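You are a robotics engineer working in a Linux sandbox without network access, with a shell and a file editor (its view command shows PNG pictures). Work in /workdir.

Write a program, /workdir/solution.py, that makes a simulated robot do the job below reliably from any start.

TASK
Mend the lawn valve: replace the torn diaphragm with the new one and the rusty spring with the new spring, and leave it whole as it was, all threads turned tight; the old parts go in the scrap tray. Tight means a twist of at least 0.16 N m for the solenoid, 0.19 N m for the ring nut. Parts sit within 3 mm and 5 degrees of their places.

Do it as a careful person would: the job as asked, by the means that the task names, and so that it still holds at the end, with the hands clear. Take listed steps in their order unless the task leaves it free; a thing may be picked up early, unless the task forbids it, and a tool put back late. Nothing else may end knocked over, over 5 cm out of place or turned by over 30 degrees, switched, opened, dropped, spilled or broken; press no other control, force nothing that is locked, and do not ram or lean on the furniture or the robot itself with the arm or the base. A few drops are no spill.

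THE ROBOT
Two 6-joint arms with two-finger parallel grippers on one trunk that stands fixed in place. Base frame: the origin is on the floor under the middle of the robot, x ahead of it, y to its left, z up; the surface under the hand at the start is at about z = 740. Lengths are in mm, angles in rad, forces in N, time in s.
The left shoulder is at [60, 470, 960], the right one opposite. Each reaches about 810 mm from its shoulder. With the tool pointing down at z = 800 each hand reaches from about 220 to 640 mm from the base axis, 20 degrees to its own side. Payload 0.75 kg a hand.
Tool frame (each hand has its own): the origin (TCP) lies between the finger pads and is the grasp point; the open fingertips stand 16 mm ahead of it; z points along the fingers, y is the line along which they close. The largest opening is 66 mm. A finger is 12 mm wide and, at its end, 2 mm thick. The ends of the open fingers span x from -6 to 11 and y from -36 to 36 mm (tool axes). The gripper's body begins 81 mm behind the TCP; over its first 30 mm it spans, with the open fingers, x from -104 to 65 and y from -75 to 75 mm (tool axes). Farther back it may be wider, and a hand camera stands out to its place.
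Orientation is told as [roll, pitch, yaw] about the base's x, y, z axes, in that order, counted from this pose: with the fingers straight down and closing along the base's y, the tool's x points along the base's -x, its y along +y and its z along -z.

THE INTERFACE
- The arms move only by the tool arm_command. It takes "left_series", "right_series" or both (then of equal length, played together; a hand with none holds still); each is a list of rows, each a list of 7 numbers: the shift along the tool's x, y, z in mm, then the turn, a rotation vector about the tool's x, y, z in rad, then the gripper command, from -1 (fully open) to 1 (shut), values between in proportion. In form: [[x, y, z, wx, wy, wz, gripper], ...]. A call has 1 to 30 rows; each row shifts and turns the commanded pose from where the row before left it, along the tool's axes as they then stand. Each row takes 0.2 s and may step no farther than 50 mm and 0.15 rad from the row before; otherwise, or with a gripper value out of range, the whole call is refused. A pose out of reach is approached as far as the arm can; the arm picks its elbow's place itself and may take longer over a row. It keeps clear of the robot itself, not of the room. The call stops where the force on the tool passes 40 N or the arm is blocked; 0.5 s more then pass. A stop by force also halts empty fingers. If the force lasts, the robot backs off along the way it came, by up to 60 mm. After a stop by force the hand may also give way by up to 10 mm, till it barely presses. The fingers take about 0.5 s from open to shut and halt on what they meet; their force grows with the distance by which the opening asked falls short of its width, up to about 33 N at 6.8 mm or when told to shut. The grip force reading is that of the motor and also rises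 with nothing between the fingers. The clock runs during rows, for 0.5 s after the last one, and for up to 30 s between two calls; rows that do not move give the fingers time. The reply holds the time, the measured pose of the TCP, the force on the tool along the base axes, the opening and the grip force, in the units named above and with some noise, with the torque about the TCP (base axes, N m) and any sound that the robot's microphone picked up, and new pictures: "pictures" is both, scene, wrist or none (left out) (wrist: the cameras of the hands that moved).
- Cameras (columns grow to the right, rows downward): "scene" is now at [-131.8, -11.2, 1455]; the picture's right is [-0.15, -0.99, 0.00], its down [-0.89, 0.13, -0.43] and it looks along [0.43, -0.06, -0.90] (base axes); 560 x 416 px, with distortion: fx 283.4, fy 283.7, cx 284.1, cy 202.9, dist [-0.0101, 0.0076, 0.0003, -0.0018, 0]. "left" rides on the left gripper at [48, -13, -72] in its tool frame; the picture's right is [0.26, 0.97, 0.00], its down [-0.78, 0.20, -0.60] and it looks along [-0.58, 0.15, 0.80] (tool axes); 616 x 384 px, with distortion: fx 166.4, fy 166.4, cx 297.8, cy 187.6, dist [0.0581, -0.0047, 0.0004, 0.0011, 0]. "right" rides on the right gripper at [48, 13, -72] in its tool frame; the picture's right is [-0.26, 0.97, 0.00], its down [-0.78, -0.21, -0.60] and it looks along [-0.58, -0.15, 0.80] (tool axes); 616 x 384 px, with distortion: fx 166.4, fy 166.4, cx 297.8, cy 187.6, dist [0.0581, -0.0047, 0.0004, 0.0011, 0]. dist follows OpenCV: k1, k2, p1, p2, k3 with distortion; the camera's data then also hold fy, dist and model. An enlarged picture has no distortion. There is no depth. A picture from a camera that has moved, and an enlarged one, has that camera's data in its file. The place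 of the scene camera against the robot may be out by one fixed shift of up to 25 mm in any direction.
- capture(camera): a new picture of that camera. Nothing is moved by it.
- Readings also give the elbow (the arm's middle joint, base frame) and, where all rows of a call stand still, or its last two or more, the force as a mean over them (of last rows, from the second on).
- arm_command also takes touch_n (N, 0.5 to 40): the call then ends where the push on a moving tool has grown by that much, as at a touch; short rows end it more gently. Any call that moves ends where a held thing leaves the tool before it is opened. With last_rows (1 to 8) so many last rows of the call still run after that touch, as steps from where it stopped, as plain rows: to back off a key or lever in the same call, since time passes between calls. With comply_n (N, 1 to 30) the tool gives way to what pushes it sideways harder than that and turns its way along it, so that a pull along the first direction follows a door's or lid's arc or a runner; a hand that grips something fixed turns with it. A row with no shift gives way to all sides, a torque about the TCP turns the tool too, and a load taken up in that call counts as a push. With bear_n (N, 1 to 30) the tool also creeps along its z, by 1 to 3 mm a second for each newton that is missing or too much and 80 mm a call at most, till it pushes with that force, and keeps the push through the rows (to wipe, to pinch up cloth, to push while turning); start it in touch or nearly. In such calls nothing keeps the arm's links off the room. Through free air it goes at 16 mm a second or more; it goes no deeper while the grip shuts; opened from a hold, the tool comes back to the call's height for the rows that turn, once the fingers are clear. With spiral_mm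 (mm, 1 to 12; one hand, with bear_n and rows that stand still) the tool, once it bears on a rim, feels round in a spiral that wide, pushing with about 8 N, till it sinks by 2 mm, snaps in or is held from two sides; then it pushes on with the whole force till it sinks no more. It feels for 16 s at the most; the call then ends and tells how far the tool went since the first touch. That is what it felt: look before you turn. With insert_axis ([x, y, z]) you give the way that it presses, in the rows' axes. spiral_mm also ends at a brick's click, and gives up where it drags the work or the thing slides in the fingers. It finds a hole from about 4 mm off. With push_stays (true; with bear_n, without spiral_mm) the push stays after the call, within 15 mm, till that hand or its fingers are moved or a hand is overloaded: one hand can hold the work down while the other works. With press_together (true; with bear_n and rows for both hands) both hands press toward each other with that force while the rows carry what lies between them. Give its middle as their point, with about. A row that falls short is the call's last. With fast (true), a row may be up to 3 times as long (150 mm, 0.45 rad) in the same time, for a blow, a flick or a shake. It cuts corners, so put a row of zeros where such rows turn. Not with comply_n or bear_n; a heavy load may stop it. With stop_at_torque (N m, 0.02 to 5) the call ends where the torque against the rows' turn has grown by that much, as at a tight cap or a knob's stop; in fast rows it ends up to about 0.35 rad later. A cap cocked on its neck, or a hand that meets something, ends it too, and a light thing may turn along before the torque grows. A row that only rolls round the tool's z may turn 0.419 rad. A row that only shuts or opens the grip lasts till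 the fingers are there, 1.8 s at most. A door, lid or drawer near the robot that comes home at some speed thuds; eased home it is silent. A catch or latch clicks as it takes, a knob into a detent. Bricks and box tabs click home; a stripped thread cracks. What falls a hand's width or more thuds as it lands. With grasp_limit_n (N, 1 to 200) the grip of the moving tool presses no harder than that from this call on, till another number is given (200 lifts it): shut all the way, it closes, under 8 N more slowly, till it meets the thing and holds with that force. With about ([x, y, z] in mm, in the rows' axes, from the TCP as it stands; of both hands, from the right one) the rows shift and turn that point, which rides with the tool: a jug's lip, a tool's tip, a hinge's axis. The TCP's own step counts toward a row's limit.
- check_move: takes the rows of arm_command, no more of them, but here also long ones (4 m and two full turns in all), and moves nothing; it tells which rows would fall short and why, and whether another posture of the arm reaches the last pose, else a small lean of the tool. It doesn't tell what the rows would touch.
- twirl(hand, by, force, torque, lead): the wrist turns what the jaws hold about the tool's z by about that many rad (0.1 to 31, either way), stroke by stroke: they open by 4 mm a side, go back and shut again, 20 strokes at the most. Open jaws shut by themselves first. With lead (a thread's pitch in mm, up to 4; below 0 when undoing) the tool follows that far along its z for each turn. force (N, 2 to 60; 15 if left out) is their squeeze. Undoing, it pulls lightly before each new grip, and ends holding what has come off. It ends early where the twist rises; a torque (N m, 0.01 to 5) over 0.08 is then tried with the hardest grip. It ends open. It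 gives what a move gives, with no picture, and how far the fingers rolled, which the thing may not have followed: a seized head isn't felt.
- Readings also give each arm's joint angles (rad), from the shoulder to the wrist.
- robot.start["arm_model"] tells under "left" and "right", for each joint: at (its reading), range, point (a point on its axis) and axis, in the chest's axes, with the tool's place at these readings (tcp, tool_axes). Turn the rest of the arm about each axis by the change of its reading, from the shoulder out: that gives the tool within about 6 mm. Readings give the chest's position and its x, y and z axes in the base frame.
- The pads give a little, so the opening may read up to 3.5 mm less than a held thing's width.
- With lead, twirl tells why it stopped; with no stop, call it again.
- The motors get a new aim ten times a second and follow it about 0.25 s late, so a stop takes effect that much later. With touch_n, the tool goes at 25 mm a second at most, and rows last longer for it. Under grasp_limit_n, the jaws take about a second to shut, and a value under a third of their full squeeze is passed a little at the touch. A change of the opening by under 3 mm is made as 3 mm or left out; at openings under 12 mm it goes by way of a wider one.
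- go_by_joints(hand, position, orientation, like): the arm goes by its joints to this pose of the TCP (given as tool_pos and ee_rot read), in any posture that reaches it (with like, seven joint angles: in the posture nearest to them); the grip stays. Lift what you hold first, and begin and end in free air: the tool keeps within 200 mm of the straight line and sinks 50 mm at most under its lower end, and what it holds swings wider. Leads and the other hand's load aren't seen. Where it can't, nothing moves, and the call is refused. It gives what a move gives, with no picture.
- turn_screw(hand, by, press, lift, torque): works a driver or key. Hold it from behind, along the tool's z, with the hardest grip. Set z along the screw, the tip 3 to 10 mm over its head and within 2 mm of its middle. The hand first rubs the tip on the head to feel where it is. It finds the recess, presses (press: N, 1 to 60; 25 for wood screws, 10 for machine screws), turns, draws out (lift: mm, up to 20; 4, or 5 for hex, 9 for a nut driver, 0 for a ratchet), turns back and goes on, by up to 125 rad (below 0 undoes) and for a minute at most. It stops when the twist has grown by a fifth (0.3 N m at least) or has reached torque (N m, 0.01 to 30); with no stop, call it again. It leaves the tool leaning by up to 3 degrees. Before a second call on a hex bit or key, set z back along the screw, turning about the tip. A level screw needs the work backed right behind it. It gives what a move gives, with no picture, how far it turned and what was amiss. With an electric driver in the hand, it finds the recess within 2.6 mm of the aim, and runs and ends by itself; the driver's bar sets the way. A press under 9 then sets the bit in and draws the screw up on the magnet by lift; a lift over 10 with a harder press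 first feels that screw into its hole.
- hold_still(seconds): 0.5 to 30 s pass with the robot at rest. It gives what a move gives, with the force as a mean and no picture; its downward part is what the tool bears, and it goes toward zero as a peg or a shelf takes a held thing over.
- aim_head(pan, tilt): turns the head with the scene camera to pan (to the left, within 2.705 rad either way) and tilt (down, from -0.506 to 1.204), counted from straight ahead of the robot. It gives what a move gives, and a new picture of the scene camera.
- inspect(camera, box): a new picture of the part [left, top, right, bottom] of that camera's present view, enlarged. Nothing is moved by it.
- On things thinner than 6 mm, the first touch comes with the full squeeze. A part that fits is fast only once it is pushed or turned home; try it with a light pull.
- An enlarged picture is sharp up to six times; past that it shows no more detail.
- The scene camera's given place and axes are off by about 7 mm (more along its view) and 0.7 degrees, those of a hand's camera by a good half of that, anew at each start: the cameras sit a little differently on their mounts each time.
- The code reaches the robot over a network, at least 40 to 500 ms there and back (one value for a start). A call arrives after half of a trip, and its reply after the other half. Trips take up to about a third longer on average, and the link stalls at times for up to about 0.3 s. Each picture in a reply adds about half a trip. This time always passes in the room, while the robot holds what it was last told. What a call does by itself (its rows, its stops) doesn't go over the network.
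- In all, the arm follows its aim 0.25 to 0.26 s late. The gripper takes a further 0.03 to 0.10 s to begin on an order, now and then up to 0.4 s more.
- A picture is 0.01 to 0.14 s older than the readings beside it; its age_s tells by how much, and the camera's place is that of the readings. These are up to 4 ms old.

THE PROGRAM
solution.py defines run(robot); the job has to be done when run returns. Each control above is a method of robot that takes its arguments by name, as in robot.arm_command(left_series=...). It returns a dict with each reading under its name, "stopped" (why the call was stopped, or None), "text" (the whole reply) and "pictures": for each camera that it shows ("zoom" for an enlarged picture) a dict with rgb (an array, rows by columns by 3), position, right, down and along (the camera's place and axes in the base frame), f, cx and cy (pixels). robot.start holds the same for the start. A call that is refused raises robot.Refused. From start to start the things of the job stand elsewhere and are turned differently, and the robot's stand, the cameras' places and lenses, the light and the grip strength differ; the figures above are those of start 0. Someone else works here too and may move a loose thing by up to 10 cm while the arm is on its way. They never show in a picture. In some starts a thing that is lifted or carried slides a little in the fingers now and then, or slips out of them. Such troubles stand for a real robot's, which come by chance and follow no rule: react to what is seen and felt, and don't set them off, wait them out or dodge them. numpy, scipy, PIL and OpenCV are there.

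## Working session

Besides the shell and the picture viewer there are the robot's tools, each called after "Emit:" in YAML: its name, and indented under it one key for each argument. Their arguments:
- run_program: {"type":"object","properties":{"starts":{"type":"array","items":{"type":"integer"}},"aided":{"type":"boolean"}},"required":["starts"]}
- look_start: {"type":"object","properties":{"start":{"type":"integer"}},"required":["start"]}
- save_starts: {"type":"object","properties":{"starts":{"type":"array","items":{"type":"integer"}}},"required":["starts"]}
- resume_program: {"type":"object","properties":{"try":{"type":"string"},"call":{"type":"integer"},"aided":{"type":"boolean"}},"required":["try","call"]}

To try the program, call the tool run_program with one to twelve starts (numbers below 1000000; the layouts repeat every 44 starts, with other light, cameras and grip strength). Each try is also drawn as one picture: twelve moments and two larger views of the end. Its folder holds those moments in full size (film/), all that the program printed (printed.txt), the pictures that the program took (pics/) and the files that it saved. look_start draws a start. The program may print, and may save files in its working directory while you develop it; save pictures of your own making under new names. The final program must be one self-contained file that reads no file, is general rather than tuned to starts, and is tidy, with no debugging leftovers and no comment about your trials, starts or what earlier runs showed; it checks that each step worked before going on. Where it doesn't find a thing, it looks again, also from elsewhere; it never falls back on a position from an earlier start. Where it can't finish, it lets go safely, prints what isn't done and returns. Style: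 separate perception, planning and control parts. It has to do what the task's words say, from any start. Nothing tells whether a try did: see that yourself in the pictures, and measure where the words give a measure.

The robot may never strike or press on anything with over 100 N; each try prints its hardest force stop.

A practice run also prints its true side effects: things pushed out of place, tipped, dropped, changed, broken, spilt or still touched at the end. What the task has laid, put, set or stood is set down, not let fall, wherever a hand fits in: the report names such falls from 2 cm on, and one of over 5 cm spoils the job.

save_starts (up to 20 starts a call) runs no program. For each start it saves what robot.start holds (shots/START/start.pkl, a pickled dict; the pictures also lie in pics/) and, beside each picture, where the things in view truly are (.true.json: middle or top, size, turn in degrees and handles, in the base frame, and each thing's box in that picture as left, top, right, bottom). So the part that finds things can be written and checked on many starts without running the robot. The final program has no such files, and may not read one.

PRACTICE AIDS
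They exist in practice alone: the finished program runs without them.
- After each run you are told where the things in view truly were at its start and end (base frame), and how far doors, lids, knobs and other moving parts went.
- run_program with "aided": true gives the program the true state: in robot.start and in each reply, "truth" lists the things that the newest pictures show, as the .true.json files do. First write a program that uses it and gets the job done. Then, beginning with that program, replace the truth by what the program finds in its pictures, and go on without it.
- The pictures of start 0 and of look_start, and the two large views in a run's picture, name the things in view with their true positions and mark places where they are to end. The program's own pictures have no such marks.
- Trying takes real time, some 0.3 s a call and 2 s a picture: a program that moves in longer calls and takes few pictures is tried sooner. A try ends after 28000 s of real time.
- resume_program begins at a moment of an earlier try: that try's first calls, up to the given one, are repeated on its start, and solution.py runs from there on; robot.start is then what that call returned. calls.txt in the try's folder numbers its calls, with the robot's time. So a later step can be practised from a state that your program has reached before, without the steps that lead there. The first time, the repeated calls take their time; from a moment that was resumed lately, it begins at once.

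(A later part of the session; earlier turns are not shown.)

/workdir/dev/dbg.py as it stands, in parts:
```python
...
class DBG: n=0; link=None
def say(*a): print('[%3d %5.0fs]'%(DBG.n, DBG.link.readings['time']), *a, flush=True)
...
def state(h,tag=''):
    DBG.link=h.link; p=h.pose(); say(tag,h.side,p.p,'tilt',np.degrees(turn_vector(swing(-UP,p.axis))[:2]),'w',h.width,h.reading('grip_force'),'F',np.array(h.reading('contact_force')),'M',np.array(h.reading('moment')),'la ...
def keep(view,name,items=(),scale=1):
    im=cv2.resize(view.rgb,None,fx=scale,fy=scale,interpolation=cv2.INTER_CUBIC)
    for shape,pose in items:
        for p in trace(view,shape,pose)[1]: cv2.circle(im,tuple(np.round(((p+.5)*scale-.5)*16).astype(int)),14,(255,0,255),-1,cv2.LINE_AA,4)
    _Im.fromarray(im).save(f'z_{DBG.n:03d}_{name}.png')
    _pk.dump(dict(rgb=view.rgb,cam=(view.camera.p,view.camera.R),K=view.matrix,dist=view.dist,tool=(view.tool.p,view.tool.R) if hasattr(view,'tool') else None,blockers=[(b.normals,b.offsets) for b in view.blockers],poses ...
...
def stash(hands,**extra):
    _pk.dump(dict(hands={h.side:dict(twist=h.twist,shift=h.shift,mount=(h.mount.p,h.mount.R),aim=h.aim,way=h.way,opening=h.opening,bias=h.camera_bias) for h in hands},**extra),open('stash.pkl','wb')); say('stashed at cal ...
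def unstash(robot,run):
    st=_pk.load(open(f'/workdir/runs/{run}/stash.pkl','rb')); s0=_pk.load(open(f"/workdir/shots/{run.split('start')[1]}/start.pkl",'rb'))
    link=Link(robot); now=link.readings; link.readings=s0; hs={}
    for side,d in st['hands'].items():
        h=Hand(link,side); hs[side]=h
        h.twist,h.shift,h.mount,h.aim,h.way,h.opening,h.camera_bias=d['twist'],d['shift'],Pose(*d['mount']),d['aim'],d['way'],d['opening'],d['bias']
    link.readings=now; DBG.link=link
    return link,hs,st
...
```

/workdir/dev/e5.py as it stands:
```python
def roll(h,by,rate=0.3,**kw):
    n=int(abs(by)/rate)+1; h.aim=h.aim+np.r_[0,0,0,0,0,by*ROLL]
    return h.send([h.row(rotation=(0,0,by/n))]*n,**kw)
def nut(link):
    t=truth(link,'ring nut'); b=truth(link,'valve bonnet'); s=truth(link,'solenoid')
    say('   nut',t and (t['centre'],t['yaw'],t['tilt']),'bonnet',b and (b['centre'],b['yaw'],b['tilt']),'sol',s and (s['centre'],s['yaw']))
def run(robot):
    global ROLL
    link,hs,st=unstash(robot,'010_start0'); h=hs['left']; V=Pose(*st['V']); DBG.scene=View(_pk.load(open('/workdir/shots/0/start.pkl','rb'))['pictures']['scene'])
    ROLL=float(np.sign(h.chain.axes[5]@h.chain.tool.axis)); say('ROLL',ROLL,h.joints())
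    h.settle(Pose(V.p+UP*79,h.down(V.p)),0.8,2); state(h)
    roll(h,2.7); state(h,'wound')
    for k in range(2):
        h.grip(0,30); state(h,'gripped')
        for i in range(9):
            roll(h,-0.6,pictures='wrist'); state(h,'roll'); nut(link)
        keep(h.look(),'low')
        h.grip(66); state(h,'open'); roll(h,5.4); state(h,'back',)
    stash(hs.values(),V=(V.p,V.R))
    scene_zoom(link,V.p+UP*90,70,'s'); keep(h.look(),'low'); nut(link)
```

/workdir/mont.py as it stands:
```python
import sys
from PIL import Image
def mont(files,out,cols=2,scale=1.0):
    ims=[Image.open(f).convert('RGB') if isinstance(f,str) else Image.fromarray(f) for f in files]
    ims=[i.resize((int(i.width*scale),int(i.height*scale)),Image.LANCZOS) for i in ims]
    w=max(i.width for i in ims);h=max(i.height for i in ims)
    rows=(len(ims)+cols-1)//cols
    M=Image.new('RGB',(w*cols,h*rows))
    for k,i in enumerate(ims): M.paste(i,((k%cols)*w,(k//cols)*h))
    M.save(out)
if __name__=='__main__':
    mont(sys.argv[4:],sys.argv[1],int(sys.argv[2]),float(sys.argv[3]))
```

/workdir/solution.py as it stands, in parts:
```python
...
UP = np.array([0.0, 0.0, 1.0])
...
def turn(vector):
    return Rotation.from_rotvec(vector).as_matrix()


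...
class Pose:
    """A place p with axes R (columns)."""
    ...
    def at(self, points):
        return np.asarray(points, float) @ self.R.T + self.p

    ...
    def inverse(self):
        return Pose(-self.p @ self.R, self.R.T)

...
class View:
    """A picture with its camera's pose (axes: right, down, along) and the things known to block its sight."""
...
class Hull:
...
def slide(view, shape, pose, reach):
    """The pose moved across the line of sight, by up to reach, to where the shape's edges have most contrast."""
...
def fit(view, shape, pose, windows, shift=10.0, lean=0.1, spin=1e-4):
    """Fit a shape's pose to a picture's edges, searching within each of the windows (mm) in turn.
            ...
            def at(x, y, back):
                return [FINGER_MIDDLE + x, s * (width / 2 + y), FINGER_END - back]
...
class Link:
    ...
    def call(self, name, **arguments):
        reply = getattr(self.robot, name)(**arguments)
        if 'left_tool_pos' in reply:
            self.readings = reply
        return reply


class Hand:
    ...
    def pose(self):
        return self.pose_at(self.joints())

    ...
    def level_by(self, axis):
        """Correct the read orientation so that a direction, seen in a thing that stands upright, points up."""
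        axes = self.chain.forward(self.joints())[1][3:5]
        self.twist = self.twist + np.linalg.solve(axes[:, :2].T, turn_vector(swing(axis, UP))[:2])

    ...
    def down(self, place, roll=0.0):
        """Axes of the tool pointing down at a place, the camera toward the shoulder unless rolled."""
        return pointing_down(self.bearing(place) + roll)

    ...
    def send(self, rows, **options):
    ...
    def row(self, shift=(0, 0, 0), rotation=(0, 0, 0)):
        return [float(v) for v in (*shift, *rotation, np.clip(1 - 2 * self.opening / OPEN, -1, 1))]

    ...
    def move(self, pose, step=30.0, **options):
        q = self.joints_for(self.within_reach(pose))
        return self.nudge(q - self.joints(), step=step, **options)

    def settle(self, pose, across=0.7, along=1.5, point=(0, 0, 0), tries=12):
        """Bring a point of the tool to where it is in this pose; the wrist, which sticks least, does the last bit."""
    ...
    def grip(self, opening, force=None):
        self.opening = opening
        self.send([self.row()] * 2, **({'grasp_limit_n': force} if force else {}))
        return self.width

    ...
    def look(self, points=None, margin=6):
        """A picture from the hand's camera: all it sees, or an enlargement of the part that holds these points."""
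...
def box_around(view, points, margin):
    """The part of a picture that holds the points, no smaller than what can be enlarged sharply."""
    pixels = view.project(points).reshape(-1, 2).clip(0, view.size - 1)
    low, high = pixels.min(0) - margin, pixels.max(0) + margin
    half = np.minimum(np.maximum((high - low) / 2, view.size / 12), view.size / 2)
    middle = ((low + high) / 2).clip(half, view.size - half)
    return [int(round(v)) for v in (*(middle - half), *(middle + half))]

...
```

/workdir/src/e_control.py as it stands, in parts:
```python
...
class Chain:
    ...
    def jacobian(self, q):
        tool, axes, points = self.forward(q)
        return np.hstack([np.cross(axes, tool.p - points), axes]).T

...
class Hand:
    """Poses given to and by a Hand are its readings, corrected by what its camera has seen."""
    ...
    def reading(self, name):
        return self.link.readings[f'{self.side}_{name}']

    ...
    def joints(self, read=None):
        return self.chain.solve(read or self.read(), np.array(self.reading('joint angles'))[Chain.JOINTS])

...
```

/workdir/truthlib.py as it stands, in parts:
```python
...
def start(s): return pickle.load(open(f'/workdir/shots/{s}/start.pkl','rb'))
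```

```bash
cd /workdir && cat > dev/lib.py <<'EOF'
def roll(h,by,rate=0.4,**kw):
    n=int(abs(by)/rate)+1; h.aim=h.aim+np.r_[0,0,0,0,0,-by]
    return h.send([h.row(rotation=(0,0,by/n))]*n,**kw)
def tr(link,*names):
    out=[]
    for t in link.readings.get('truth',[]):
        if any(n in t['name'] for n in names): out.append('%s %s y%s t%s'%(t['name'],t.get('centre'),t.get('yaw'),t.get('tilt')))
    say('   T:',' | '.join(out))
def peek(link,*names):
    r=link.robot.capture(camera='scene'); DBG.n+=1
    say('   T:',' | '.join('%s %s y%s t%s'%(t['name'],t.get('centre'),t.get('yaw'),t.get('tilt')) for t in r.get('truth',[]) if any(n in t['name'] for n in names)))
    return {t['name']:t for t in r.get('truth',[])}
def cube(c,r,h=None):
    h=r if h is None else h
    return np.array(c)+np.array([[x,y,z] for x in(-r,r) for y in(-r,r) for z in(-h,h)])
PLATE_PTS=np.array([[x,y,z] for x in(-100,100) for y in(-55,55) for z in(0,)]+[[0,0,137]],float)
def see_valve(h,V,shape,first=False,tag='valve'):
    v=h.look(V.at(PLATE_PTS),margin=25 if first else 8)
    F=fit(v,shape,slide(v,shape,V,35 if first else 6),(10,5,2.5,1.5,1.5) if first else (4,2,1.5),20,0.1,0.1)
    keep(v,tag,[(shape,F.pose)])
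    rel=v.tool.inverse()@F.pose; h.level_by(F.pose.axis); W=h.pose()@rel
    W=Pose(W.p,turn(UP*W.yaw))
    say('valve',W.p,'share %.2f'%F.share,F.count,'tilt %.2f'%np.degrees(F.pose.tilt),'twist',np.degrees(h.twist))
    return W
def start_scene(n): DBG.scene=View(_pk.load(open(f'/workdir/shots/{n}/start.pkl','rb'))['pictures']['scene'])
EOF
cat > build.sh <<'EOF'
#!/bin/bash
cd /workdir; cat src/*.py dev/dbg.py dev/lib.py "$@" > solution.py; python3 -m py_compile solution.py
EOF
cat > dev/e7.py <<'EOF'
def run(robot):
    link,hs,st=unstash(robot,'012_start0'); h=hs['left']; V=Pose(*st['V']); start_scene(0)
    roll(h,-2.66)
    V=see_valve(h,V,valve_body)
    for z in (135,105):
        h.settle(Pose(V.p+UP*z,h.down(V.p)),1.0,3)
        if z>120: V=see_valve(h,V,valve_body)
    for z in (95,86): h.settle(Pose(V.p+UP*z,h.down(V.p)),0.8,2); state(h)
    h.grip(0,30); state(h,'gripped'); peek(link,'nut','bonnet')
    for z in (100,120,140,165,200):
        h.settle(Pose(V.p+UP*z,h.down(V.p)),1.5,4); state(h,'up'); peek(link,'nut','bonnet','body')
        keep(h.look(cube(h.pose().p,35,20),2),'nut')
    P=np.array([400,90,V.p[2]])
    h.move(Pose(P+UP*200,h.down(P))); h.move(Pose(P+UP*60,h.down(P)))
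    for z in (40,30,24,20,16,12,8):
        h.move(Pose(P+UP*z,h.down(P)),step=10); state(h,f'down {z}')
    peek(link,'nut')
    h.grip(66); state(h,'open'); peek(link,'nut')
    for z in (60,110):
        h.move(Pose(P+UP*z,h.down(P))); keep(h.look(cube(P+UP*10,35,12),2),'nut_t')
    h.move(Pose(P+UP*200,h.down(P))); h.move(Pose(V.p+UP*200,h.down(V.p)))
    V=see_valve(h,V,valve_body); keep(h.look(cube(V.p+UP*95,35,45),2),'bon')
    h.settle(Pose(V.p+UP*155,h.down(V.p)),1.0,3); V=see_valve(h,V,valve_body); keep(h.look(cube(V.p+UP*95,35,45),2),'bon')
    stash(hs.values(),V=(V.p,V.R),P=P)
    r=link.call('aim_head',pan=-0.15,tilt=0.8); v=View(r['pictures']['scene'])
    keep(View(link.call('inspect',camera='scene',box=box_around(v,np.array([[600,-310,740],[600,120,740],[750,-310,1005],[750,120,1005]]),2))['pictures']['zoom']),'leaflet')
EOF
./build.sh dev/e7.py
```

```text
(no output)
```

Emit:
resume_program:
  try: "012_start0"
  call: 111
  aided: true

```text
start 0: the program ran to its end; ended at 273 s after 67 calls; force stops 3, the hardest at 44 N; side effects: none; picture: runs/013_start0/film.png
truly, at the start (base frame, mm): lawn valve body middle [305.0, -13.0, 775.0], turned -59.0 degrees; new diaphragm middle [427.0, 162.0, 750.0], turned 12.0 degrees; new spring middle [284.0, 215.0, 760.0], turned -118.0 degrees; valve bonnet middle [305.0, -13.0, 823.0], turned -59.0 degrees; solenoid middle [305.0, -13.0, 856.0], turned -59.0 degrees; ring nut middle [305.0, -13.0, 810.0], turned -59.0 degrees; scrap top [379.0, -317.0, 744.0], turned -100.0 degrees; scrap tray middle [379.0, -317.0, 754.0], turned -100.0 degrees; diffuser middle [210.0, -200.0, 752.0], turned -79.0 degrees; valve spares board middle [304.0, 281.0, 744.0], turned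 -77.0 degrees; leaflet middle [667.0, -93.0, 873.0], turned -90.0 degrees; diffuser middle [410.0, -520.0, 752.0], turned -4.0 degrees
truly, at the end (base frame, mm): lawn valve body middle [302.0, 54.0, 775.0], turned -68.0 degrees; new diaphragm middle [426.0, 163.0, 750.0], turned 14.0 degrees; new spring middle [284.0, 215.0, 760.0], turned -118.0 degrees; valve bonnet middle [302.0, 54.0, 823.0], turned -41.0 degrees; solenoid middle [302.0, 54.0, 856.0], turned -41.0 degrees; ring nut middle [302.0, 54.0, 819.0], turned 24.0 degrees; scrap top [379.0, -317.0, 744.0], turned -100.0 degrees; diffuser middle [210.0, -200.0, 752.0], turned -79.0 degrees; scrap tray middle [379.0, -317.0, 754.0], turned -100.0 degrees; diffuser middle [410.0, -520.0, 752.0], turned -4.0 degrees; valve spares board middle [304.0, 281.0, 744.0], turned -77.0 degrees; carbon mini cartridge middle [530.0, -560.0, 783.0], turned 10.0 degrees; leaflet middle [667.0, -93.0, 873.0], turned -90.0 degrees
e stop); the commanded pose is now the measured one
[ 39   236s] up left [295.2  10.1 821.2] tilt [9.78 4.47] w 58.5 32.9 F [ 0.4 -2.6 -0.1] M [-0.02  0.01  0.02] lag [0 0 0 0 0 0] q6 0.04
[ 40   236s]    T: lawn valve body [290.0, 14.0, 775.0] y-59.0 t0 | valve bonnet [290.0, 14.0, 823.0] y-60.0 t0 | ring nut [290.0, 14.0, 818.0] y-106.0 t0
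[ 42   239s] STOPPED arm_command stopped in row 4 (left hand): the force on the tool passed its limit at 40 N (the readings are from after the stop); the commanded pose is now the measured one
[ 43   241s] STOPPED arm_command stopped in row 4 (left hand): the arm was blocked; the commanded pose is now the measured one
[ 44   245s] STOPPED arm_command stopped in row 12 (left hand): the held thing left the tool; the commanded pose is now the measured one
[ 44   245s] down 40 left [389.5  86.7 781.4] tilt [0.44 0.65] w 0.0 25.0 F [-0.4  1.8  1. ] M [-0.07 -0.04  0.05] lag [0 0 0 0 0 0] q6 0.04
[ 45   246s] down 30 left [398.5  91.  765.8] tilt [0.34 0.22] w 0.0 25.1 F [-5.3  6.5  1.2] M [0.04 0.1  0.15] lag [-4 10 -7 -1 -7 -4] q6 0.03
[ 46   248s] down 24 left [402.5  88.2 762.4] tilt [-0.39 -0.44] w 0.0 24.7 F [-2.5  2.3  2.4] M [0.06 0.04 0.05] lag [-3 10 -1 -1 -3 -2] q6 0.03
[ 47   249s] down 20 left [398.5  91.  755.8] tilt [-0.19  0.19] w 0.0 24.8 F [-0.6  1.4  1.7] M [-0.03 -0.05 -0.02] lag [-3 13 -2 -1  5  1] q6 0.04
[ 48   250s] down 16 left [399.1  91.7 753.6] tilt [0.35 0.36] w 0.0 24.9 F [-8.   9.2  6.3] M [-0.05  0.03  0.11] lag [ -3  15 -12  -7  -5  -2] q6 0.03
[ 49   251s] down 12 left [399.5  91.6 753.5] tilt [0.39 0.33] w 0.0 24.6 F [-12.4  12.6  14.5] M [-0.09  0.1  -0.09] lag [ -3  24 -10  -6 -23   9] q6 0.03
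[ 50   252s] down 8 left [399.7  91.7 753.5] tilt [0.48 0.11] w 0.0 25.5 F [-16.   17.7  27.6] M [ 0.29  0.4  -0.06] lag [ -4  41 -11  -2 -47   0] q6 0.04
[ 51   252s]    T: ring nut [302.0, 54.0, 819.0] y24.0 t0
[ 52   254s] STOPPED arm_command stopped in row 1 (left hand): the force on the tool passed its limit at 44 N (the readings are from after the stop); the commanded pose is now the measured one
[ 52   254s] open left [418.3 107.1 754.3] tilt [ 0.59 -0.33] w 36.1 0.0 F [ 0.6 -1.8 -2.1] M [ 0.08 -0.03 -0.11] lag [0 0 0 0 0 0] q6 0.02
[ 53   254s]    T: ring nut [302.0, 54.0, 819.0] y24.0 t0
[ 60   263s] valve [310.67  -7.71 733.1 ] share 0.07 101 tilt 0.27 twist [ 5.4  -0.05]
[ 64   268s] valve [327.11 -18.81 736.13] share 0.08 104 tilt 3.72 twist [ 4.72 -3.73]
[ 65   268s] stashed at call 65
```

```bash
cd /workdir && head -32 runs/013_start0/printed.txt | cut -c1-230; ls runs/013_start0/*.png
```

```text
[  2   186s] valve [306.11 -14.26 737.94] share 1.00 89 tilt 1.06 twist [ 5.38 -0.31]
[  7   193s] valve [305.92 -13.98 736.84] share 0.91 86 tilt 0.09 twist [ 5.47 -0.31]
[ 10   198s]  left [306.  -14.3 832.7] tilt [0.08 0.05] w 66.0 0.0 F [ 0.6 -0.8  1.9] M [ 0.06  0.1  -0.04] lag [  2   0  18   5  -9 -13] q6 0.04
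[ 17   207s]  left [306.5 -14.1 822.4] tilt [ 0.19 -0.26] w 66.0 0.1 F [ 1.2 -2.6  0.9] M [ 0.05 -0.05 -0.1 ] lag [ 1 -2  6  8  2 -6] q6 0.04
[ 18   208s] gripped left [305.7 -14.4 822.3] tilt [ 0.09 -0.05] w 58.3 33.1 F [0.7 1.  1.6] M [-0.05 -0.05 -0.05] lag [ 1 -2  6  4  3 -5] q6 0.04
[ 19   208s]    T: valve bonnet [302.0, -12.0, 823.0] y-60.0 t0 | ring nut [302.0, -12.0, 818.0] y-105.0 t0
[ 24   216s] STOPPED arm_command stopped in row 2 (left hand): the arm was blocked; the commanded pose is now the measured one
[ 24   216s] up left [303.   -9.8 822.3] tilt [1.6  0.67] w 58.3 32.4 F [ 1.2 -1.9 -0.8] M [ 0.09  0.04 -0.03] lag [0 0 0 0 0 0] q6 0.04
[ 25   216s]    T: lawn valve body [299.0, -7.0, 775.0] y-60.0 t0 | valve bonnet [299.0, -7.0, 823.0] y-60.0 t0 | ring nut [299.0, -7.0, 818.0] y-105.0 t0
[ 29   222s] STOPPED arm_command stopped in row 1 (left hand): the arm was blocked; the commanded pose is now the measured one
[ 29   222s] up left [301.   -6.9 822.2] tilt [2.8  1.55] w 58.3 33.1 F [ 1.6 -1.2 -3.8] M [-0.1   0.24 -0.02] lag [0 0 0 0 0 0] q6 0.04
[ 30   222s]    T: lawn valve body [297.0, -4.0, 775.0] y-60.0 t0 | valve bonnet [297.0, -5.0, 823.0] y-61.0 t0 | ring nut [297.0, -4.0, 818.0] y-106.0 t0
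[ 33   228s] STOPPED arm_command stopped in row 4 (left hand): the arm was blocked; the commanded pose is now the measured one
[ 33   228s] up left [298.8   1.4 822. ] tilt [5.84 2.68] w 58.5 33.1 F [ 0.   1.9 -6.2] M [-0.11  0.11 -0.01] lag [0 0 0 0 0 0] q6 0.04
[ 34   228s]    T: lawn valve body [294.0, 5.0, 775.0] y-60.0 t0 | valve bonnet [294.0, 5.0, 823.0] y-60.0 t0 | ring nut [294.0, 5.0, 818.0] y-106.0 t0
[ 36   232s] STOPPED arm_command stopped in row 9 (left hand): the arm was blocked; the commanded pose is now the measured one
[ 36   232s] up left [296.8   5.8 822.2] tilt [8.56 3.81] w 58.7 34.4 F [ 0.9 -0.9 -6.8] M [-0.15 -0.37 -0.07] lag [0 0 0 0 0 0] q6 0.03
[ 37   232s]    T: lawn valve body [292.0, 10.0, 775.0] y-59.0 t0 | valve bonnet [292.0, 10.0, 823.0] y-60.0 t0 | ring nut [292.0, 10.0, 818.0] y-106.0 t0
[ 39   236s] STOPPED arm_command stopped in row 9 (left hand): the force on the tool passed its limit at 40 N (the readings are from after the stop); the commanded pose is now the measured one
[ 39   236s] up left [295.2  10.1 821.2] tilt [9.78 4.47] w 58.5 32.9 F [ 0.4 -2.6 -0.1] M [-0.02  0.01  0.02] lag [0 0 0 0 0 0] q6 0.04
[ 40   236s]    T: lawn valve body [290.0, 14.0, 775.0] y-59.0 t0 | valve bonnet [290.0, 14.0, 823.0] y-60.0 t0 | ring nut [290.0, 14.0, 818.0] y-106.0 t0
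[ 42   239s] STOPPED arm_command stopped in row 4 (left hand): the force on the tool passed its limit at 40 N (the readings are from after the stop); the commanded pose is now the measured one
[ 43   241s] STOPPED arm_command stopped in row 4 (left hand): the arm was blocked; the commanded pose is now the measured one
[ 44   245s] STOPPED arm_command stopped in row 12 (left hand): the held thing left the tool; the commanded pose is now the measured one
[ 44   245s] down 40 left [389.5  86.7 781.4] tilt [0.44 0.65] w 0.0 25.0 F [-0.4  1.8  1. ] M [-0.07 -0.04  0.05] lag [0 0 0 0 0 0] q6 0.04
[ 45   246s] down 30 left [398.5  91.  765.8] tilt [0.34 0.22] w 0.0 25.1 F [-5.3  6.5  1.2] M [0.04 0.1  0.15] lag [-4 10 -7 -1 -7 -4] q6 0.03
[ 46   248s] down 24 left [402.5  88.2 762.4] tilt [-0.39 -0.44] w 0.0 24.7 F [-2.5  2.3  2.4] M [0.06 0.04 0.05] lag [-3 10 -1 -1 -3 -2] q6 0.03
[ 47   249s] down 20 left [398.5  91.  755.8] tilt [-0.19  0.19] w 0.0 24.8 F [-0.6  1.4  1.7] M [-0.03 -0.05 -0.02] lag [-3 13 -2 -1  5  1] q6 0.04
[ 48   250s] down 16 left [399.1  91.7 753.6] tilt [0.35 0.36] w 0.0 24.9 F [-8.   9.2  6.3] M [-0.05  0.03  0.11] lag [ -3  15 -12  -7  -5  -2] q6 0.03
[ 49   251s] down 12 left [399.5  91.6 753.5] tilt [0.39 0.33] w 0.0 24.6 F [-12.4  12.6  14.5] M [-0.09  0.1  -0.09] lag [ -3  24 -10  -6 -23   9] q6 0.03
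[ 50   252s] down 8 left [399.7  91.7 753.5] tilt [0.48 0.11] w 0.0 25.5 F [-16.   17.7  27.6] M [ 0.29  0.4  -0.06] lag [ -4  41 -11  -2 -47   0] q6 0.04
[ 51   252s]    T: ring nut [302.0, 54.0, 819.0] y24.0 t0
runs/013_start0/film.png
runs/013_start0/z_002_valve.png
runs/013_start0/z_007_valve.png
runs/013_start0/z_026_nut.png
runs/013_start0/z_031_nut.png
runs/013_start0/z_035_nut.png
runs/013_start0/z_038_nut.png
runs/013_start0/z_041_nut.png
runs/013_start0/z_055_nut_t.png
runs/013_start0/z_057_nut_t.png
runs/013_start0/z_060_valve.png
runs/013_start0/z_061_bon.png
runs/013_start0/z_064_valve.png
runs/013_start0/z_065_bon.png
runs/013_start0/z_067_leaflet.png
```

```bash
cd /workdir && grep -v '   nut' runs/011_start0/printed.txt | cut -c1-200 | head -30; grep -v '   nut' runs/012_start0/printed.txt | cut -c1-200 | head -28; python3 mont.py view/a.png 2 1 runs/013_start0/z_067_leaflet.png runs/013_start0/z_026_nut.png
```

```text
[  0    34s] ROLL -1.0 [ 1.14  0.83  1.1  -0.11  1.19  0.04]
[  1    35s]  left [307.4 -15.  814.2] tilt [-0.12 -0.08] w 66.0 0.1 F [ 3.2 -8.5 -3.3] M [-0.05 -0.06  0.02] lag [  2 -25   7   7   1 -11] q6 0.04
[  2    38s] wound left [306.4 -15.4 815.6] tilt [-0.22  0.21] w 66.0 0.1 F [ 5.1 -8.5 -2.5] M [0.04 0.05 0.07] lag [  2 -23   9   1  -1 -14] q6 -2.66
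[  3    40s] gripped left [307.6 -14.4 815.8] tilt [-0.    0.15] w 58.3 33.3 F [ 0.9 -1.7  0.7] M [ 0.29 -0.39  0.2 ] lag [  3 -23  10   4  -6  -8] q6 -2.67
[  4    42s] roll left [307.6 -14.4 815.9] tilt [ 0.05 -0.09] w 58.3 32.9 F [  5.5 -11.3  -0.1] M [ 0.94 -0.02 -0.02] lag [  2 -22   8   9  -4   6] q6 -2.08
[  5    44s] roll left [307.5 -14.3 816.1] tilt [ 0.   -0.13] w 58.5 33.2 F [ 4.1 -5.  -1. ] M [ 0.73  0.27 -0.06] lag [  2 -21   6   9  -3   5] q6 -1.48
[  6    46s] roll left [307.6 -14.4 816.3] tilt [-0.04  0.04] w 58.5 33.0 F [ 2.8 -6.8  0.2] M [ 0.07 -0.21 -0.14] lag [  3 -21   9   6  -6  12] q6 -0.88
[  7    47s] roll left [307.3 -14.4 816.5] tilt [-0.04 -0.16] w 58.5 32.7 F [ 1.7 -1.3 -0.3] M [ 0.03 -0.64 -0.11] lag [  1 -20   6   9  -3  12] q6 -0.28
[  8    49s] roll left [307.3 -14.5 816.7] tilt [ 0.02 -0.22] w 58.3 33.1 F [ 2.1 -4.7 -0.4] M [ 0.52 -0.66 -0.14] lag [  1 -20   7  10  -4  13] q6 0.31
[  9    51s] roll left [307.2 -14.4 816.8] tilt [ 0.05 -0.28] w 58.3 33.1 F [ 2.4 -5.3  0.4] M [ 0.92 -0.28 -0.11] lag [  0 -19   6  11  -4  14] q6 0.91
[ 10    53s] roll left [307.2 -14.4 816.8] tilt [-0.09 -0.01] w 58.5 32.7 F [ 4.  -6.3  0.4] M [ 0.67  0.06 -0.1 ] lag [  2 -19   6   5  -4  12] q6 1.52
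[ 11    54s] roll left [307.3 -14.5 817.2] tilt [-0.19  0.07] w 58.5 32.6 F [ 3.8 -7.4 -0.4] M [ 0.31  0.16 -0.08] lag [  3 -18   6   3  -3   7] q6 2.12
[ 12    56s] roll left [307.4 -14.6 817.5] tilt [-0.14 -0.08] w 58.5 33.4 F [ 0.7 -0.8  0.2] M [ 0.03 -0.66 -0.09] lag [  2 -18   6   6  -3  14] q6 2.71
[ 14    58s] open left [306.7 -15.  817.7] tilt [-0.15  0.06] w 66.0 0.2 F [ 0.7  1.  -1.5] M [-0.05 -0.07 -0.05] lag [  1 -19   8   4  -5   5] q6 2.72
[ 15    63s] back left [306.5 -16.1 818.7] tilt [-0.42  0.07] w 66.0 0.1 F [ 1.4 -1.5 -1.3] M [-0.1   0.    0.09] lag [  1 -17  10   2  -3 -11] q6 -2.66
[ 16    65s] gripped left [307.7 -14.6 818.8] tilt [-0.22  0.  ] w 57.9 32.6 F [ 1.4  0.1 -1.5] M [ 0.13 -0.17  0.14] lag [  3 -16   8   5  -5  -3] q6 -2.67
[ 17    67s] roll left [307.7 -14.4 819. ] tilt [ 0.01 -0.14] w 57.9 33.1 F [ 1.5 -2.4 -0.2] M [ 0.91 -0.3  -0.09] lag [  2 -17  10   9  -9  11] q6 -2.08
[ 18    69s] roll left [307.6 -14.1 819.1] tilt [-0.01 -0.05] w 58.1 32.7 F [ 2.5 -1.5  0. ] M [ 0.73  0.11 -0.12] lag [  2 -16   8   8 -10  11] q6 -1.48
[ 19    70s] roll left [307.4 -14.1 819.3] tilt [-0.03  0.06] w 58.1 33.1 F [ 2.4 -4.1  0.4] M [ 0.15 -0.18 -0.17] lag [  3 -16   9   6 -11  11] q6 -0.88
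[ 20    72s] roll left [307.4 -14.2 819.5] tilt [-0.04 -0.08] w 57.9 32.8 F [ 0.8 -2.7  0.9] M [ 0.05 -0.47 -0.1 ] lag [  2 -15   8   8 -10  11] q6 -0.28
[ 21    74s] roll left [307.2 -14.4 819.9] tilt [ 0.01 -0.21] w 57.9 33.5 F [-0.8  2.   0.2] M [ 0.45 -0.62 -0.13] lag [  1 -15   8   9 -11  14] q6 0.31
[ 22    76s] roll left [307.  -14.6 820. ] tilt [-0.01 -0.23] w 57.9 32.6 F [-1.   2.1 -0.8] M [ 0.82 -0.22 -0.12] lag [  0 -15   9   9 -10   5] q6 0.92
[ 23    78s] roll left [306.8 -14.5 820.1] tilt [-0.07 -0.17] w 57.9 32.7 F [-1.2  4.1 -0.2] M [ 0.91  0.11 -0.06] lag [  0 -13   7   8  -9   9] q6 1.52
[ 24    79s] roll left [307.  -14.7 820.3] tilt [-0.22 -0.04] w 57.9 32.8 F [ 1.3 -0.3 -0.4] M [ 0.32  0.03 -0.12] lag [  2 -13   7   4  -8   8] q6 2.12
[ 25    81s] roll left [307.6 -14.9 820.4] tilt [-0.4  -0.18] w 57.9 32.5 F [ 1.9 -2.6 -0.6] M [ 0.08 -0.53 -0.09] lag [  2 -12   4   6  -2   8] q6 2.72
[ 27    84s] open left [307.4 -16.1 820.6] tilt [-0.66 -0.17] w 66.0 0.1 F [ 3.  -5.4 -0.3] M [ 0.1  -0.05  0.01] lag [  2 -12   6   4   1   3] q6 2.72
[ 28    88s] back left [307.4 -17.2 821.8] tilt [-0.91 -0.19] w 66.0 0.3 F [ 1.5 -4.8 -0.7] M [-0.02  0.05  0.11] lag [  2 -11   8   3   1 -14] q6 -2.66
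[ 28    88s] stashed at call 28
[  1    90s] gripped left [309.  -15.8 821.7] tilt [-0.7  -0.25] w 57.4 32.9 F [-1.1  2.6 -0.1] M [-0.07 -0.22  0.04] lag [  4 -11   8   5  -1  -7] q6 -2.67
[  2    91s] pull left [308.5 -15.3 821.6] tilt [-0.61 -0.03] w 57.6 32.6 F [-2.2  6.6 -8.5] M [-0.29 -0.28  0.07] lag [  5 -22  -8   2  14  -5] q6 -2.67
[  3    93s] roll left [307.9 -13.6 821.9] tilt [0.04 0.16] w 57.4 32.5 F [-1.1  4.4 -4.6] M [ 0.47 -0.22 -0.1 ] lag [  4 -24  -4   5   0  12] q6 -2.08
[  4    94s] roll left [307.7 -12.4 822.3] tilt [0.39 0.2 ] w 57.4 33.0 F [-1.3  2.8 -1.5] M [ 0.13 -0.14 -0.11] lag [  4 -23  -4   7  -7  11] q6 -1.48
[  5    96s] roll left [306.8 -11.4 822.7] tilt [0.69 0.38] w 57.4 32.9 F [-3.   6.1 -1.6] M [-0.2  -0.67 -0.17] lag [  3 -22  -4   6 -15   9] q6 -0.88
[  6    98s] roll left [305.6 -11.3 822.8] tilt [0.99 0.29] w 57.4 32.7 F [-0.1  0.4  0. ] M [ 0.17 -0.43 -0.14] lag [  0 -23  -3   9 -20   2] q6 -0.27
[  7   100s] roll left [304.2 -11.8 823.2] tilt [0.97 0.29] w 57.4 33.2 F [-4.9  8.6 -0.2] M [ 0.47 -0.5  -0.12] lag [ -2 -21  -4   9 -19   5] q6 0.32
[  8   102s] roll left [303.6 -12.7 823.3] tilt [0.9  0.28] w 57.4 33.0 F [-0.8  2.2  0. ] M [ 1.07 -0.15 -0.1 ] lag [ -4 -23  -2   8 -19   9] q6 0.92
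[  9   104s] roll left [303.5 -14.  823.6] tilt [0.43 0.49] w 57.4 32.7 F [ 0.2  1.2 -5. ] M [ 0.76  0.18 -0.09] lag [ -3 -22  -1   0 -14   7] q6 1.52
[ 10   106s] roll left [304.1 -15.2 823.8] tilt [0.19 0.4 ] w 57.4 33.8 F [-2.6  7.4 -8.5] M [ 0.36  0.17 -0.12] lag [ -2 -24   2   0 -11   8] q6 2.12
[ 11   107s] roll left [305.2 -15.6 824.3] tilt [0.01 0.15] w 57.4 33.1 F [-1.6  3.7 -6.4] M [ 0.18 -0.15 -0.08] lag [ -2 -22   2   3  -7   4] q6 2.72
[ 13   110s] open left [305.8 -17.3 824.3] tilt [-0.93 -0.04] w 66.0 0.1 F [-0.9  1.7 -0.1] M [ 0.08 -0.02  0.02] lag [ 0 -6  7 -1 -4  0] q6 2.73
[ 14   115s] back left [305.7 -17.3 823.8] tilt [-0.93 -0.19] w 66.0 0.0 F [-0.9 -0.1  0.7] M [ 0.05 -0.02  0.07] lag [ -1  -5   4   2   0 -10] q6 -2.66
[ 15   117s] gripped left [308.  -15.8 823.6] tilt [-0.71 -0.24] w 57.9 32.6 F [-1.6  6.7 -1.5] M [ 0.1  -0.31  0.12] lag [ 3 -7  6  5 -4 -6] q6 -2.67
[ 16   118s] pull left [307.9 -15.7 823.5] tilt [-0.71 -0.24] w 57.9 33.4 F [ 2.  -2.2 -6.3] M [-0.1  -0.17 -0.06] lag [  3 -17  -2   5  15  -6] q6 -2.67
[ 17   120s] roll left [308.4 -13.8 824.2] tilt [-0.08 -0.22] w 57.9 33.4 F [ 0.7  0.9 -4.6] M [ 0.5  -0.16 -0.06] lag [  3 -18   2  10   1   3] q6 -2.08
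[ 18   122s] roll left [308.3 -11.7 824.1] tilt [0.4 0. ] w 57.9 33.5 F [ 0.4  3.3 -3. ] M [ 0.05 -0.21 -0.14] lag [  4 -18   1  10  -8   5] q6 -1.48
[ 19   123s] roll left [307.  -10.3 824.4] tilt [0.83 0.3 ] w 57.9 33.2 F [-2.9  5.  -0.4] M [-0.2  -0.71 -0.24] lag [  4 -18   2   8 -18  11] q6 -0.88
[ 20   125s] roll left [304.8  -9.7 824.7] tilt [1.14 0.36] w 57.9 33.1 F [-4.5  9.4  0.3] M [ 0.12 -0.41 -0.16] lag [  0 -16  -1   9 -23   4] q6 -0.28
[ 21   127s] roll left [302.9 -10.5 825. ] tilt [1.12 0.52] w 57.9 33.0 F [-2.5  4.6  0.1] M [ 0.78 -0.38 -0.08] lag [ -3 -15  -1   6 -24   9] q6 0.32
[ 22   128s] roll left [301.6 -12.2 825. ] tilt [0.84 0.43] w 57.9 33.2 F [-2.2  2.8  0.8] M [ 1.09 -0.11 -0.08] lag [ -6 -15  -1   5 -19   5] q6 0.92
[ 23   130s] roll left [301.3 -14.4 824.9] tilt [0.31 0.43] w 57.9 32.9 F [ 1.  -2.4 -1.4] M [ 1.09  0.37 -0.07] lag [ -7 -16   0   0 -11  11] q6 1.52
[ 24   132s] roll left [302.4 -16.1 825. ] tilt [-0.24  0.35] w 57.9 32.8 F [-0.8  2.1 -4.4] M [ 0.43  0.31 -0.1 ] lag [ -5 -16   2  -2  -2   7] q6 2.12
[ 25   134s] roll left [304.4 -16.7 825.7] tilt [-0.53  0.25] w 57.9 32.9 F [ 1.  -2.6 -1.3] M [ 0.02  0.08 -0.06] lag [ -2 -17   5  -3   1  10] q6 2.72
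[ 27   137s] open left [305.2 -18.1 825.7] tilt [-0.93 -0.03] w 66.0 0.1 F [-1.   1.5  0.7] M [ 0.06  0.03 -0.09] lag [-2 -6 12 -1 -9 -1] q6 2.73
[ 28   142s] back left [305.1 -17.1 824. ] tilt [-0.69 -0.07] w 66.0 0.1 F [-1.3  1.4  0.4] M [0.04 0.03 0.06] lag [ -2  -7   8   2  -7 -12] q6 -2.66
[ 29   144s] gripped left [308.4 -15.6 824.3] tilt [-0.65 -0.27] w 57.6 32.7 F [-3.2  7.   0.3] M [ 0.11 -0.36  0.1 ] lag [ 3 -6  8  6 -7 -8] q6 -2.66
[ 30   145s] pull left [308.3 -15.5 824.3] tilt [-0.66 -0.28] w 57.6 32.6 F [ 0.1  1.7 -8. ] M [-0.16 -0.44  0.09] lag [  3 -16  -1   6  13  -6] q6 -2.67
```

View /workdir/view/a.png

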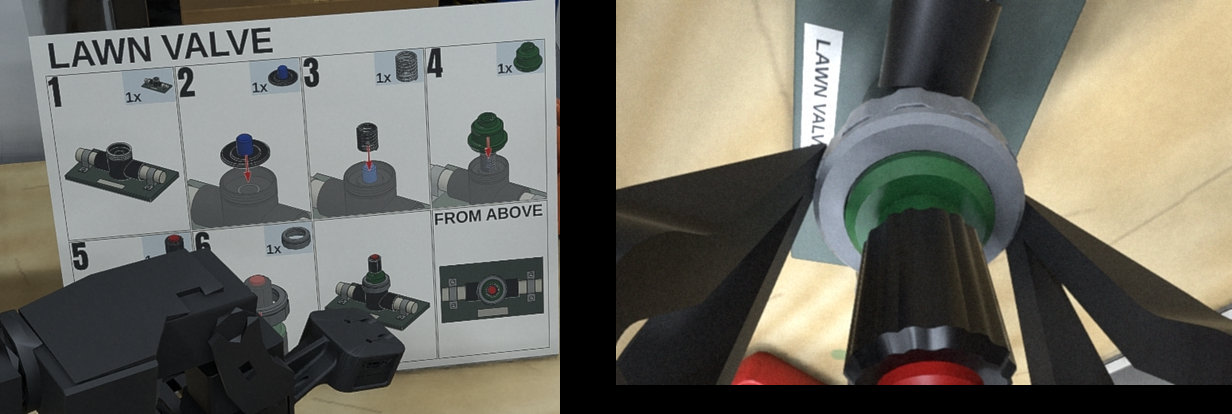

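```bash
cd /workdir && cat >> dev/lib.py <<'EOF'
DBG.log=[]
_send=Hand.send
def _s(self,rows,**o):
    r=_send(self,rows,**o); q=self.joints()
    DBG.log.append(dict(n=DBG.n,side=self.side,q=q,aim=self.aim.copy(),J=self.chain.jacobian(q),F=self.reading('contact_force'),M=self.reading('moment'),ok=r,w=self.width)); _pk.dump(DBG.log,open('log.pkl','wb')); return r
Hand.send=_s
EOF
cat > dev/e7.py <<'EOF'
def run(robot):
    link,hs,st=unstash(robot,'012_start0'); h=hs['left']; V=Pose(*st['V']); start_scene(0)
    roll(h,-2.66)
    V=see_valve(h,V,valve_body)
    for z in (135,105):
        h.settle(Pose(V.p+UP*z,h.down(V.p)),1.0,3)
        if z>120: V=see_valve(h,V,valve_body)
    roll(h,2.7)
    for z in (95,86): h.settle(Pose(V.p+UP*z,h.down(V.p,-2.7)),0.8,2); state(h)
    h.grip(0,30); state(h,'gripped'); peek(link,'nut','bonnet')
    for k in range(3):
        roll(h,-1.8); state(h,'roll'); peek(link,'nut')
    R=h.pose().R; p=h.pose().p
    h.move(Pose(p+UP*12,R)); state(h,'pull'); peek(link,'nut','body')
    if h.pose().p[2]<p[2]+5: return
    for z in (120,140,165,200):
        h.settle(Pose(V.p+UP*z,R),1.5,4); state(h,'up'); peek(link,'nut','bonnet','body')
        keep(h.look(cube(h.pose().p,35,20),2),'nut')
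    P=np.array([400,90,V.p[2]])
    h.move(Pose(P+UP*200,h.down(P))); h.move(Pose(P+UP*60,h.down(P)))
    for z in (40,30,24,20,16,12):
        h.move(Pose(P+UP*z,h.down(P)),step=10); state(h,f'down {z}')
    peek(link,'nut')
    h.grip(66); state(h,'open'); peek(link,'nut')
    for z in (60,110):
        h.move(Pose(P+UP*z,h.down(P))); keep(h.look(cube(P+UP*10,35,12),2),'nut_t')
    h.move(Pose(P+UP*200,h.down(P))); h.move(Pose(V.p+UP*200,h.down(V.p)))
    V=see_valve(h,V,valve_body); keep(h.look(cube(V.p+UP*95,35,45),2),'bon')
    h.settle(Pose(V.p+UP*155,h.down(V.p)),1.0,3); V=see_valve(h,V,valve_body); keep(h.look(cube(V.p+UP*95,35,45),2),'bon')
    stash(hs.values(),V=(V.p,V.R),P=P)
EOF
./build.sh dev/e7.py
```

```text
(no output)
```

Emit:
resume_program:
  try: "012_start0"
  call: 111
  aided: true

```text
start 0: the program ran to its end; ended at 263 s after 61 calls; force stops 0; side effects: none; picture: runs/014_start0/film.png
truly, at the start (base frame, mm): lawn valve body middle [305.0, -13.0, 775.0], turned -59.0 degrees; new diaphragm middle [427.0, 162.0, 750.0], turned 12.0 degrees; new spring middle [284.0, 215.0, 760.0], turned -118.0 degrees; valve bonnet middle [305.0, -13.0, 823.0], turned -59.0 degrees; solenoid middle [305.0, -13.0, 856.0], turned -59.0 degrees; ring nut middle [305.0, -13.0, 810.0], turned -59.0 degrees; scrap top [379.0, -317.0, 744.0], turned -100.0 degrees; scrap tray middle [379.0, -317.0, 754.0], turned -100.0 degrees; diffuser middle [210.0, -200.0, 752.0], turned -79.0 degrees; valve spares board middle [304.0, 281.0, 744.0], turned -77.0 degrees; leaflet middle [667.0, -93.0, 873.0], turned -90.0 degrees; diffuser middle [410.0, -520.0, 752.0], turned -4.0 degrees
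truly, at the end (base frame, mm): lawn valve body middle [302.0, -12.0, 775.0], turned -60.0 degrees; new diaphragm middle [427.0, 162.0, 750.0], turned 12.0 degrees; new spring middle [284.0, 215.0, 760.0], turned -118.0 degrees; valve bonnet middle [302.0, -11.0, 823.0], turned -60.0 degrees; solenoid middle [302.0, -11.0, 856.0], turned -60.0 degrees; ring nut middle [402.0, 87.0, 750.0], turned 65.0 degrees; scrap top [379.0, -317.0, 744.0], turned -100.0 degrees; diffuser middle [210.0, -200.0, 752.0], turned -79.0 degrees; scrap tray middle [379.0, -317.0, 754.0], turned -100.0 degrees; diffuser middle [410.0, -520.0, 752.0], turned -4.0 degrees; valve spares board middle [304.0, 281.0, 744.0], turned -77.0 degrees; carbon mini cartridge middle [530.0, -560.0, 783.0], turned 10.0 degrees; leaflet middle [667.0, -93.0, 873.0], turned -90.0 degrees
 [-0.09  0.05  0.09] lag [ -6 -30   3   1  -7 -17] q6 2.72
[ 27   218s]    T: lawn valve body [302.0, -12.0, 775.0] y-60.0 t0 | valve bonnet [302.0, -11.0, 823.0] y-60.0 t0 | ring nut [303.0, -11.0, 851.0] y-156.0 t1
[ 29   221s] up left [306.6 -13.8 878.7] tilt [-0.6  -0.23] w 58.3 32.7 F [ 0.4 -1.4 -4.3] M [-0.07 -0.11  0.03] lag [ -5 -24  -5   3   1 -11] q6 2.70
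[ 30   221s]    T: lawn valve body [302.0, -12.0, 775.0] y-60.0 t0 | valve bonnet [302.0, -11.0, 823.0] y-60.0 t0 | ring nut [304.0, -11.0, 872.0] y-157.0 t1
[ 32   224s] up left [307.  -14.1 903.4] tilt [-0.34 -0.03] w 58.3 33.0 F [ 0.  -0.7 -2.5] M [-0.02 -0.07 -0.08] lag [ -5 -26  -2   5   0  -4] q6 2.71
[ 33   224s]    T: lawn valve body [302.0, -12.0, 775.0] y-60.0 t0 | valve bonnet [302.0, -11.0, 823.0] y-60.0 t0 | ring nut [304.0, -11.0, 897.0] y-157.0 t1
[ 35   228s] up left [306.7 -13.8 939.3] tilt [-0.67  0.19] w 58.3 32.8 F [-0.6  0.  -2.9] M [-0.01 -0.05 -0.04] lag [ -3 -22  -5  -1   3  -6] q6 2.71
[ 36   228s]    T: lawn valve body [302.0, -12.0, 775.0] y-60.0 t0 | valve bonnet [302.0, -11.0, 823.0] y-60.0 t0 | ring nut [303.0, -10.0, 933.0] y-156.0 t1
[ 40   238s] down 40 left [398.6  91.7 775.5] tilt [0.52 0.39] w 58.3 32.8 F [-3.1  3.3  2.2] M [ 0.11  0.02 -0.07] lag [-1  8 -4 -7  3  4] q6 0.03
[ 41   240s] down 30 left [400.4  89.8 766.9] tilt [0.21 0.14] w 58.3 32.8 F [-0.1  0.3  1.1] M [ 0.03  0.04 -0.03] lag [-1  1  3 -7 -3  3] q6 0.03
[ 42   241s] down 24 left [401.2  88.5 764.8] tilt [-0.5  -0.45] w 58.3 32.7 F [ 1.2 -1.6  2.3] M [0.07 0.02 0.06] lag [ 0  7  0 -8  5 -7] q6 0.03
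[ 43   242s] down 20 left [399.9  90.  758.3] tilt [ 0.04 -0.02] w 58.3 32.6 F [-5.2  5.9  1.3] M [-0.03 -0.09 -0.01] lag [-1  7 -9 -7  5 -6] q6 0.03
[ 44   243s] down 16 left [400.8  89.2 758.3] tilt [-0.05 -0.09] w 58.3 32.4 F [-5.1  5.9  6.5] M [0.23 0.12 0.03] lag [ 0 13 -4 -7 -4 -7] q6 0.03
[ 45   245s] down 12 left [402.9  86.8 758.4] tilt [-0.66 -0.63] w 58.3 33.5 F [-0.9  2.2 15.6] M [ 0.07  0.26 -0.02] lag [ 0 26 11 -7 -7 -6] q6 0.03
[ 46   245s]    T: ring nut [402.0, 87.0, 750.0] y65.0 t0
[ 47   247s] open left [401.9  88.  753.7] tilt [-0.42 -0.46] w 66.0 0.0 F [-3.   4.6 10.3] M [ 0.22 -0.23  0.03] lag [ 0 18  8 -6 -1 -7] q6 0.03
[ 48   247s]    T: ring nut [402.0, 87.0, 750.0] y65.0 t0
[ 55   255s] valve [305.46 -14.5  737.82] share 1.00 99 tilt 0.32 twist [ 5.53 -0.3 ]
[ 60   261s] valve [306.38 -13.95 737.83] share 1.00 97 tilt 0.05 twist [ 5.48 -0.28]
[ 61   261s] stashed at call 61
```

```bash
cd /workdir; cut -c1-210 runs/014_start0/printed.txt | head -20
```

```text
[  2   186s] valve [305.78 -14.58 738.14] share 1.00 88 tilt 1.09 twist [ 5.43 -0.37]
[  5   191s] valve [306.46 -13.94 738.26] share 0.83 89 tilt 0.23 twist [ 5.21 -0.3 ]
[ 10   199s]  left [306.8 -13.6 833.3] tilt [ 0.63 -0.36] w 66.0 0.1 F [0.3 0.6 1.1] M [-0.09  0.02  0.08] lag [  1  -4  11  -3   1 -10] q6 -2.68
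[ 15   205s]  left [306.5 -13.7 825.3] tilt [-0.23  0.16] w 66.0 0.0 F [  4.5 -10.7  -2.3] M [ 0.   -0.08  0.06] lag [ -3 -24  11   0   1  -8] q6 -2.68
[ 16   206s] gripped left [306.1 -13.8 825.5] tilt [-0.24  0.15] w 58.3 33.3 F [ 2.8 -5.5 -1.1] M [-0.07  0.18  0.05] lag [ -4 -23  11   0   2  -6] q6 -2.68
[ 17   206s]    T: valve bonnet [302.0, -12.0, 823.0] y-60.0 t0 | ring nut [302.0, -12.0, 818.0] y-105.0 t0
[ 18   209s] roll left [305.9 -12.1 826. ] tilt [0.15 0.18] w 58.3 33.1 F [ 3.1 -8.1  0.7] M [-0.07 -0.29 -0.11] lag [ -4 -21   8   3  -6   6] q6 -0.89
[ 19   209s]    T: ring nut [302.0, -12.0, 819.0] y-3.0 t0
[ 20   212s] roll left [303.9 -12.9 826.5] tilt [0.03 0.16] w 58.3 32.0 F [ 1.7 -5.6  0.8] M [ 0.18  0.04 -0.05] lag [ -7 -18   5   1  -3   5] q6 0.91
[ 21   212s]    T: ring nut [303.0, -12.0, 820.0] y100.0 t0
[ 22   214s] roll left [304.9 -13.9 827.2] tilt [-0.4   0.08] w 58.3 33.4 F [ 2.2 -4.5  0.5] M [ 0.04  0.01 -0.08] lag [ -6 -17   4  -1   4   6] q6 2.71
[ 23   214s]    T: ring nut [302.0, -11.0, 820.0] y-156.0 t1
[ 24   216s] pull left [304.6 -12.9 835.1] tilt [0.04 0.43] w 58.3 33.2 F [ 0.1 -0.8 -4.1] M [-0.06  0.02 -0.03] lag [ -5 -26  -2  -3   1  -6] q6 2.72
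[ 25   216s]    T: lawn valve body [302.0, -12.0, 775.0] y-60.0 t0 | ring nut [302.0, -10.0, 829.0] y-156.0 t1
[ 26   218s] up left [305.7 -13.7 857.8] tilt [0.01 0.16] w 58.3 33.0 F [-0.5 -0.7 -4.6] M [-0.09  0.05  0.09] lag [ -6 -30   3   1  -7 -17] q6 2.72
[ 27   218s]    T: lawn valve body [302.0, -12.0, 775.0] y-60.0 t0 | valve bonnet [302.0, -11.0, 823.0] y-60.0 t0 | ring nut [303.0, -11.0, 851.0] y-156.0 t1
[ 29   221s] up left [306.6 -13.8 878.7] tilt [-0.6  -0.23] w 58.3 32.7 F [ 0.4 -1.4 -4.3] M [-0.07 -0.11  0.03] lag [ -5 -24  -5   3   1 -11] q6 2.70
[ 30   221s]    T: lawn valve body [302.0, -12.0, 775.0] y-60.0 t0 | valve bonnet [302.0, -11.0, 823.0] y-60.0 t0 | ring nut [304.0, -11.0, 872.0] y-157.0 t1
[ 32   224s] up left [307.  -14.1 903.4] tilt [-0.34 -0.03] w 58.3 33.0 F [ 0.  -0.7 -2.5] M [-0.02 -0.07 -0.08] lag [ -5 -26  -2   5   0  -4] q6 2.71
[ 33   224s]    T: lawn valve body [302.0, -12.0, 775.0] y-60.0 t0 | valve bonnet [302.0, -11.0, 823.0] y-60.0 t0 | ring nut [304.0, -11.0, 897.0] y-157.0 t1
```

```bash
cd /workdir; ls runs/014_start0/*.png; python3 mont.py view/a.png 3 0.8 runs/014_start0/z_028_nut.png runs/014_start0/z_037_nut.png runs/014_start0/z_050_nut_t.png runs/014_start0/z_052_nut_t.png runs/014_start0/z_056_bon.png runs/014_start0/z_061_bon.png
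```

```text
runs/014_start0/film.png
runs/014_start0/z_002_valve.png
runs/014_start0/z_005_valve.png
runs/014_start0/z_028_nut.png
runs/014_start0/z_031_nut.png
runs/014_start0/z_034_nut.png
runs/014_start0/z_037_nut.png
runs/014_start0/z_050_nut_t.png
runs/014_start0/z_052_nut_t.png
runs/014_start0/z_055_valve.png
runs/014_start0/z_056_bon.png
runs/014_start0/z_060_valve.png
runs/014_start0/z_061_bon.png
```

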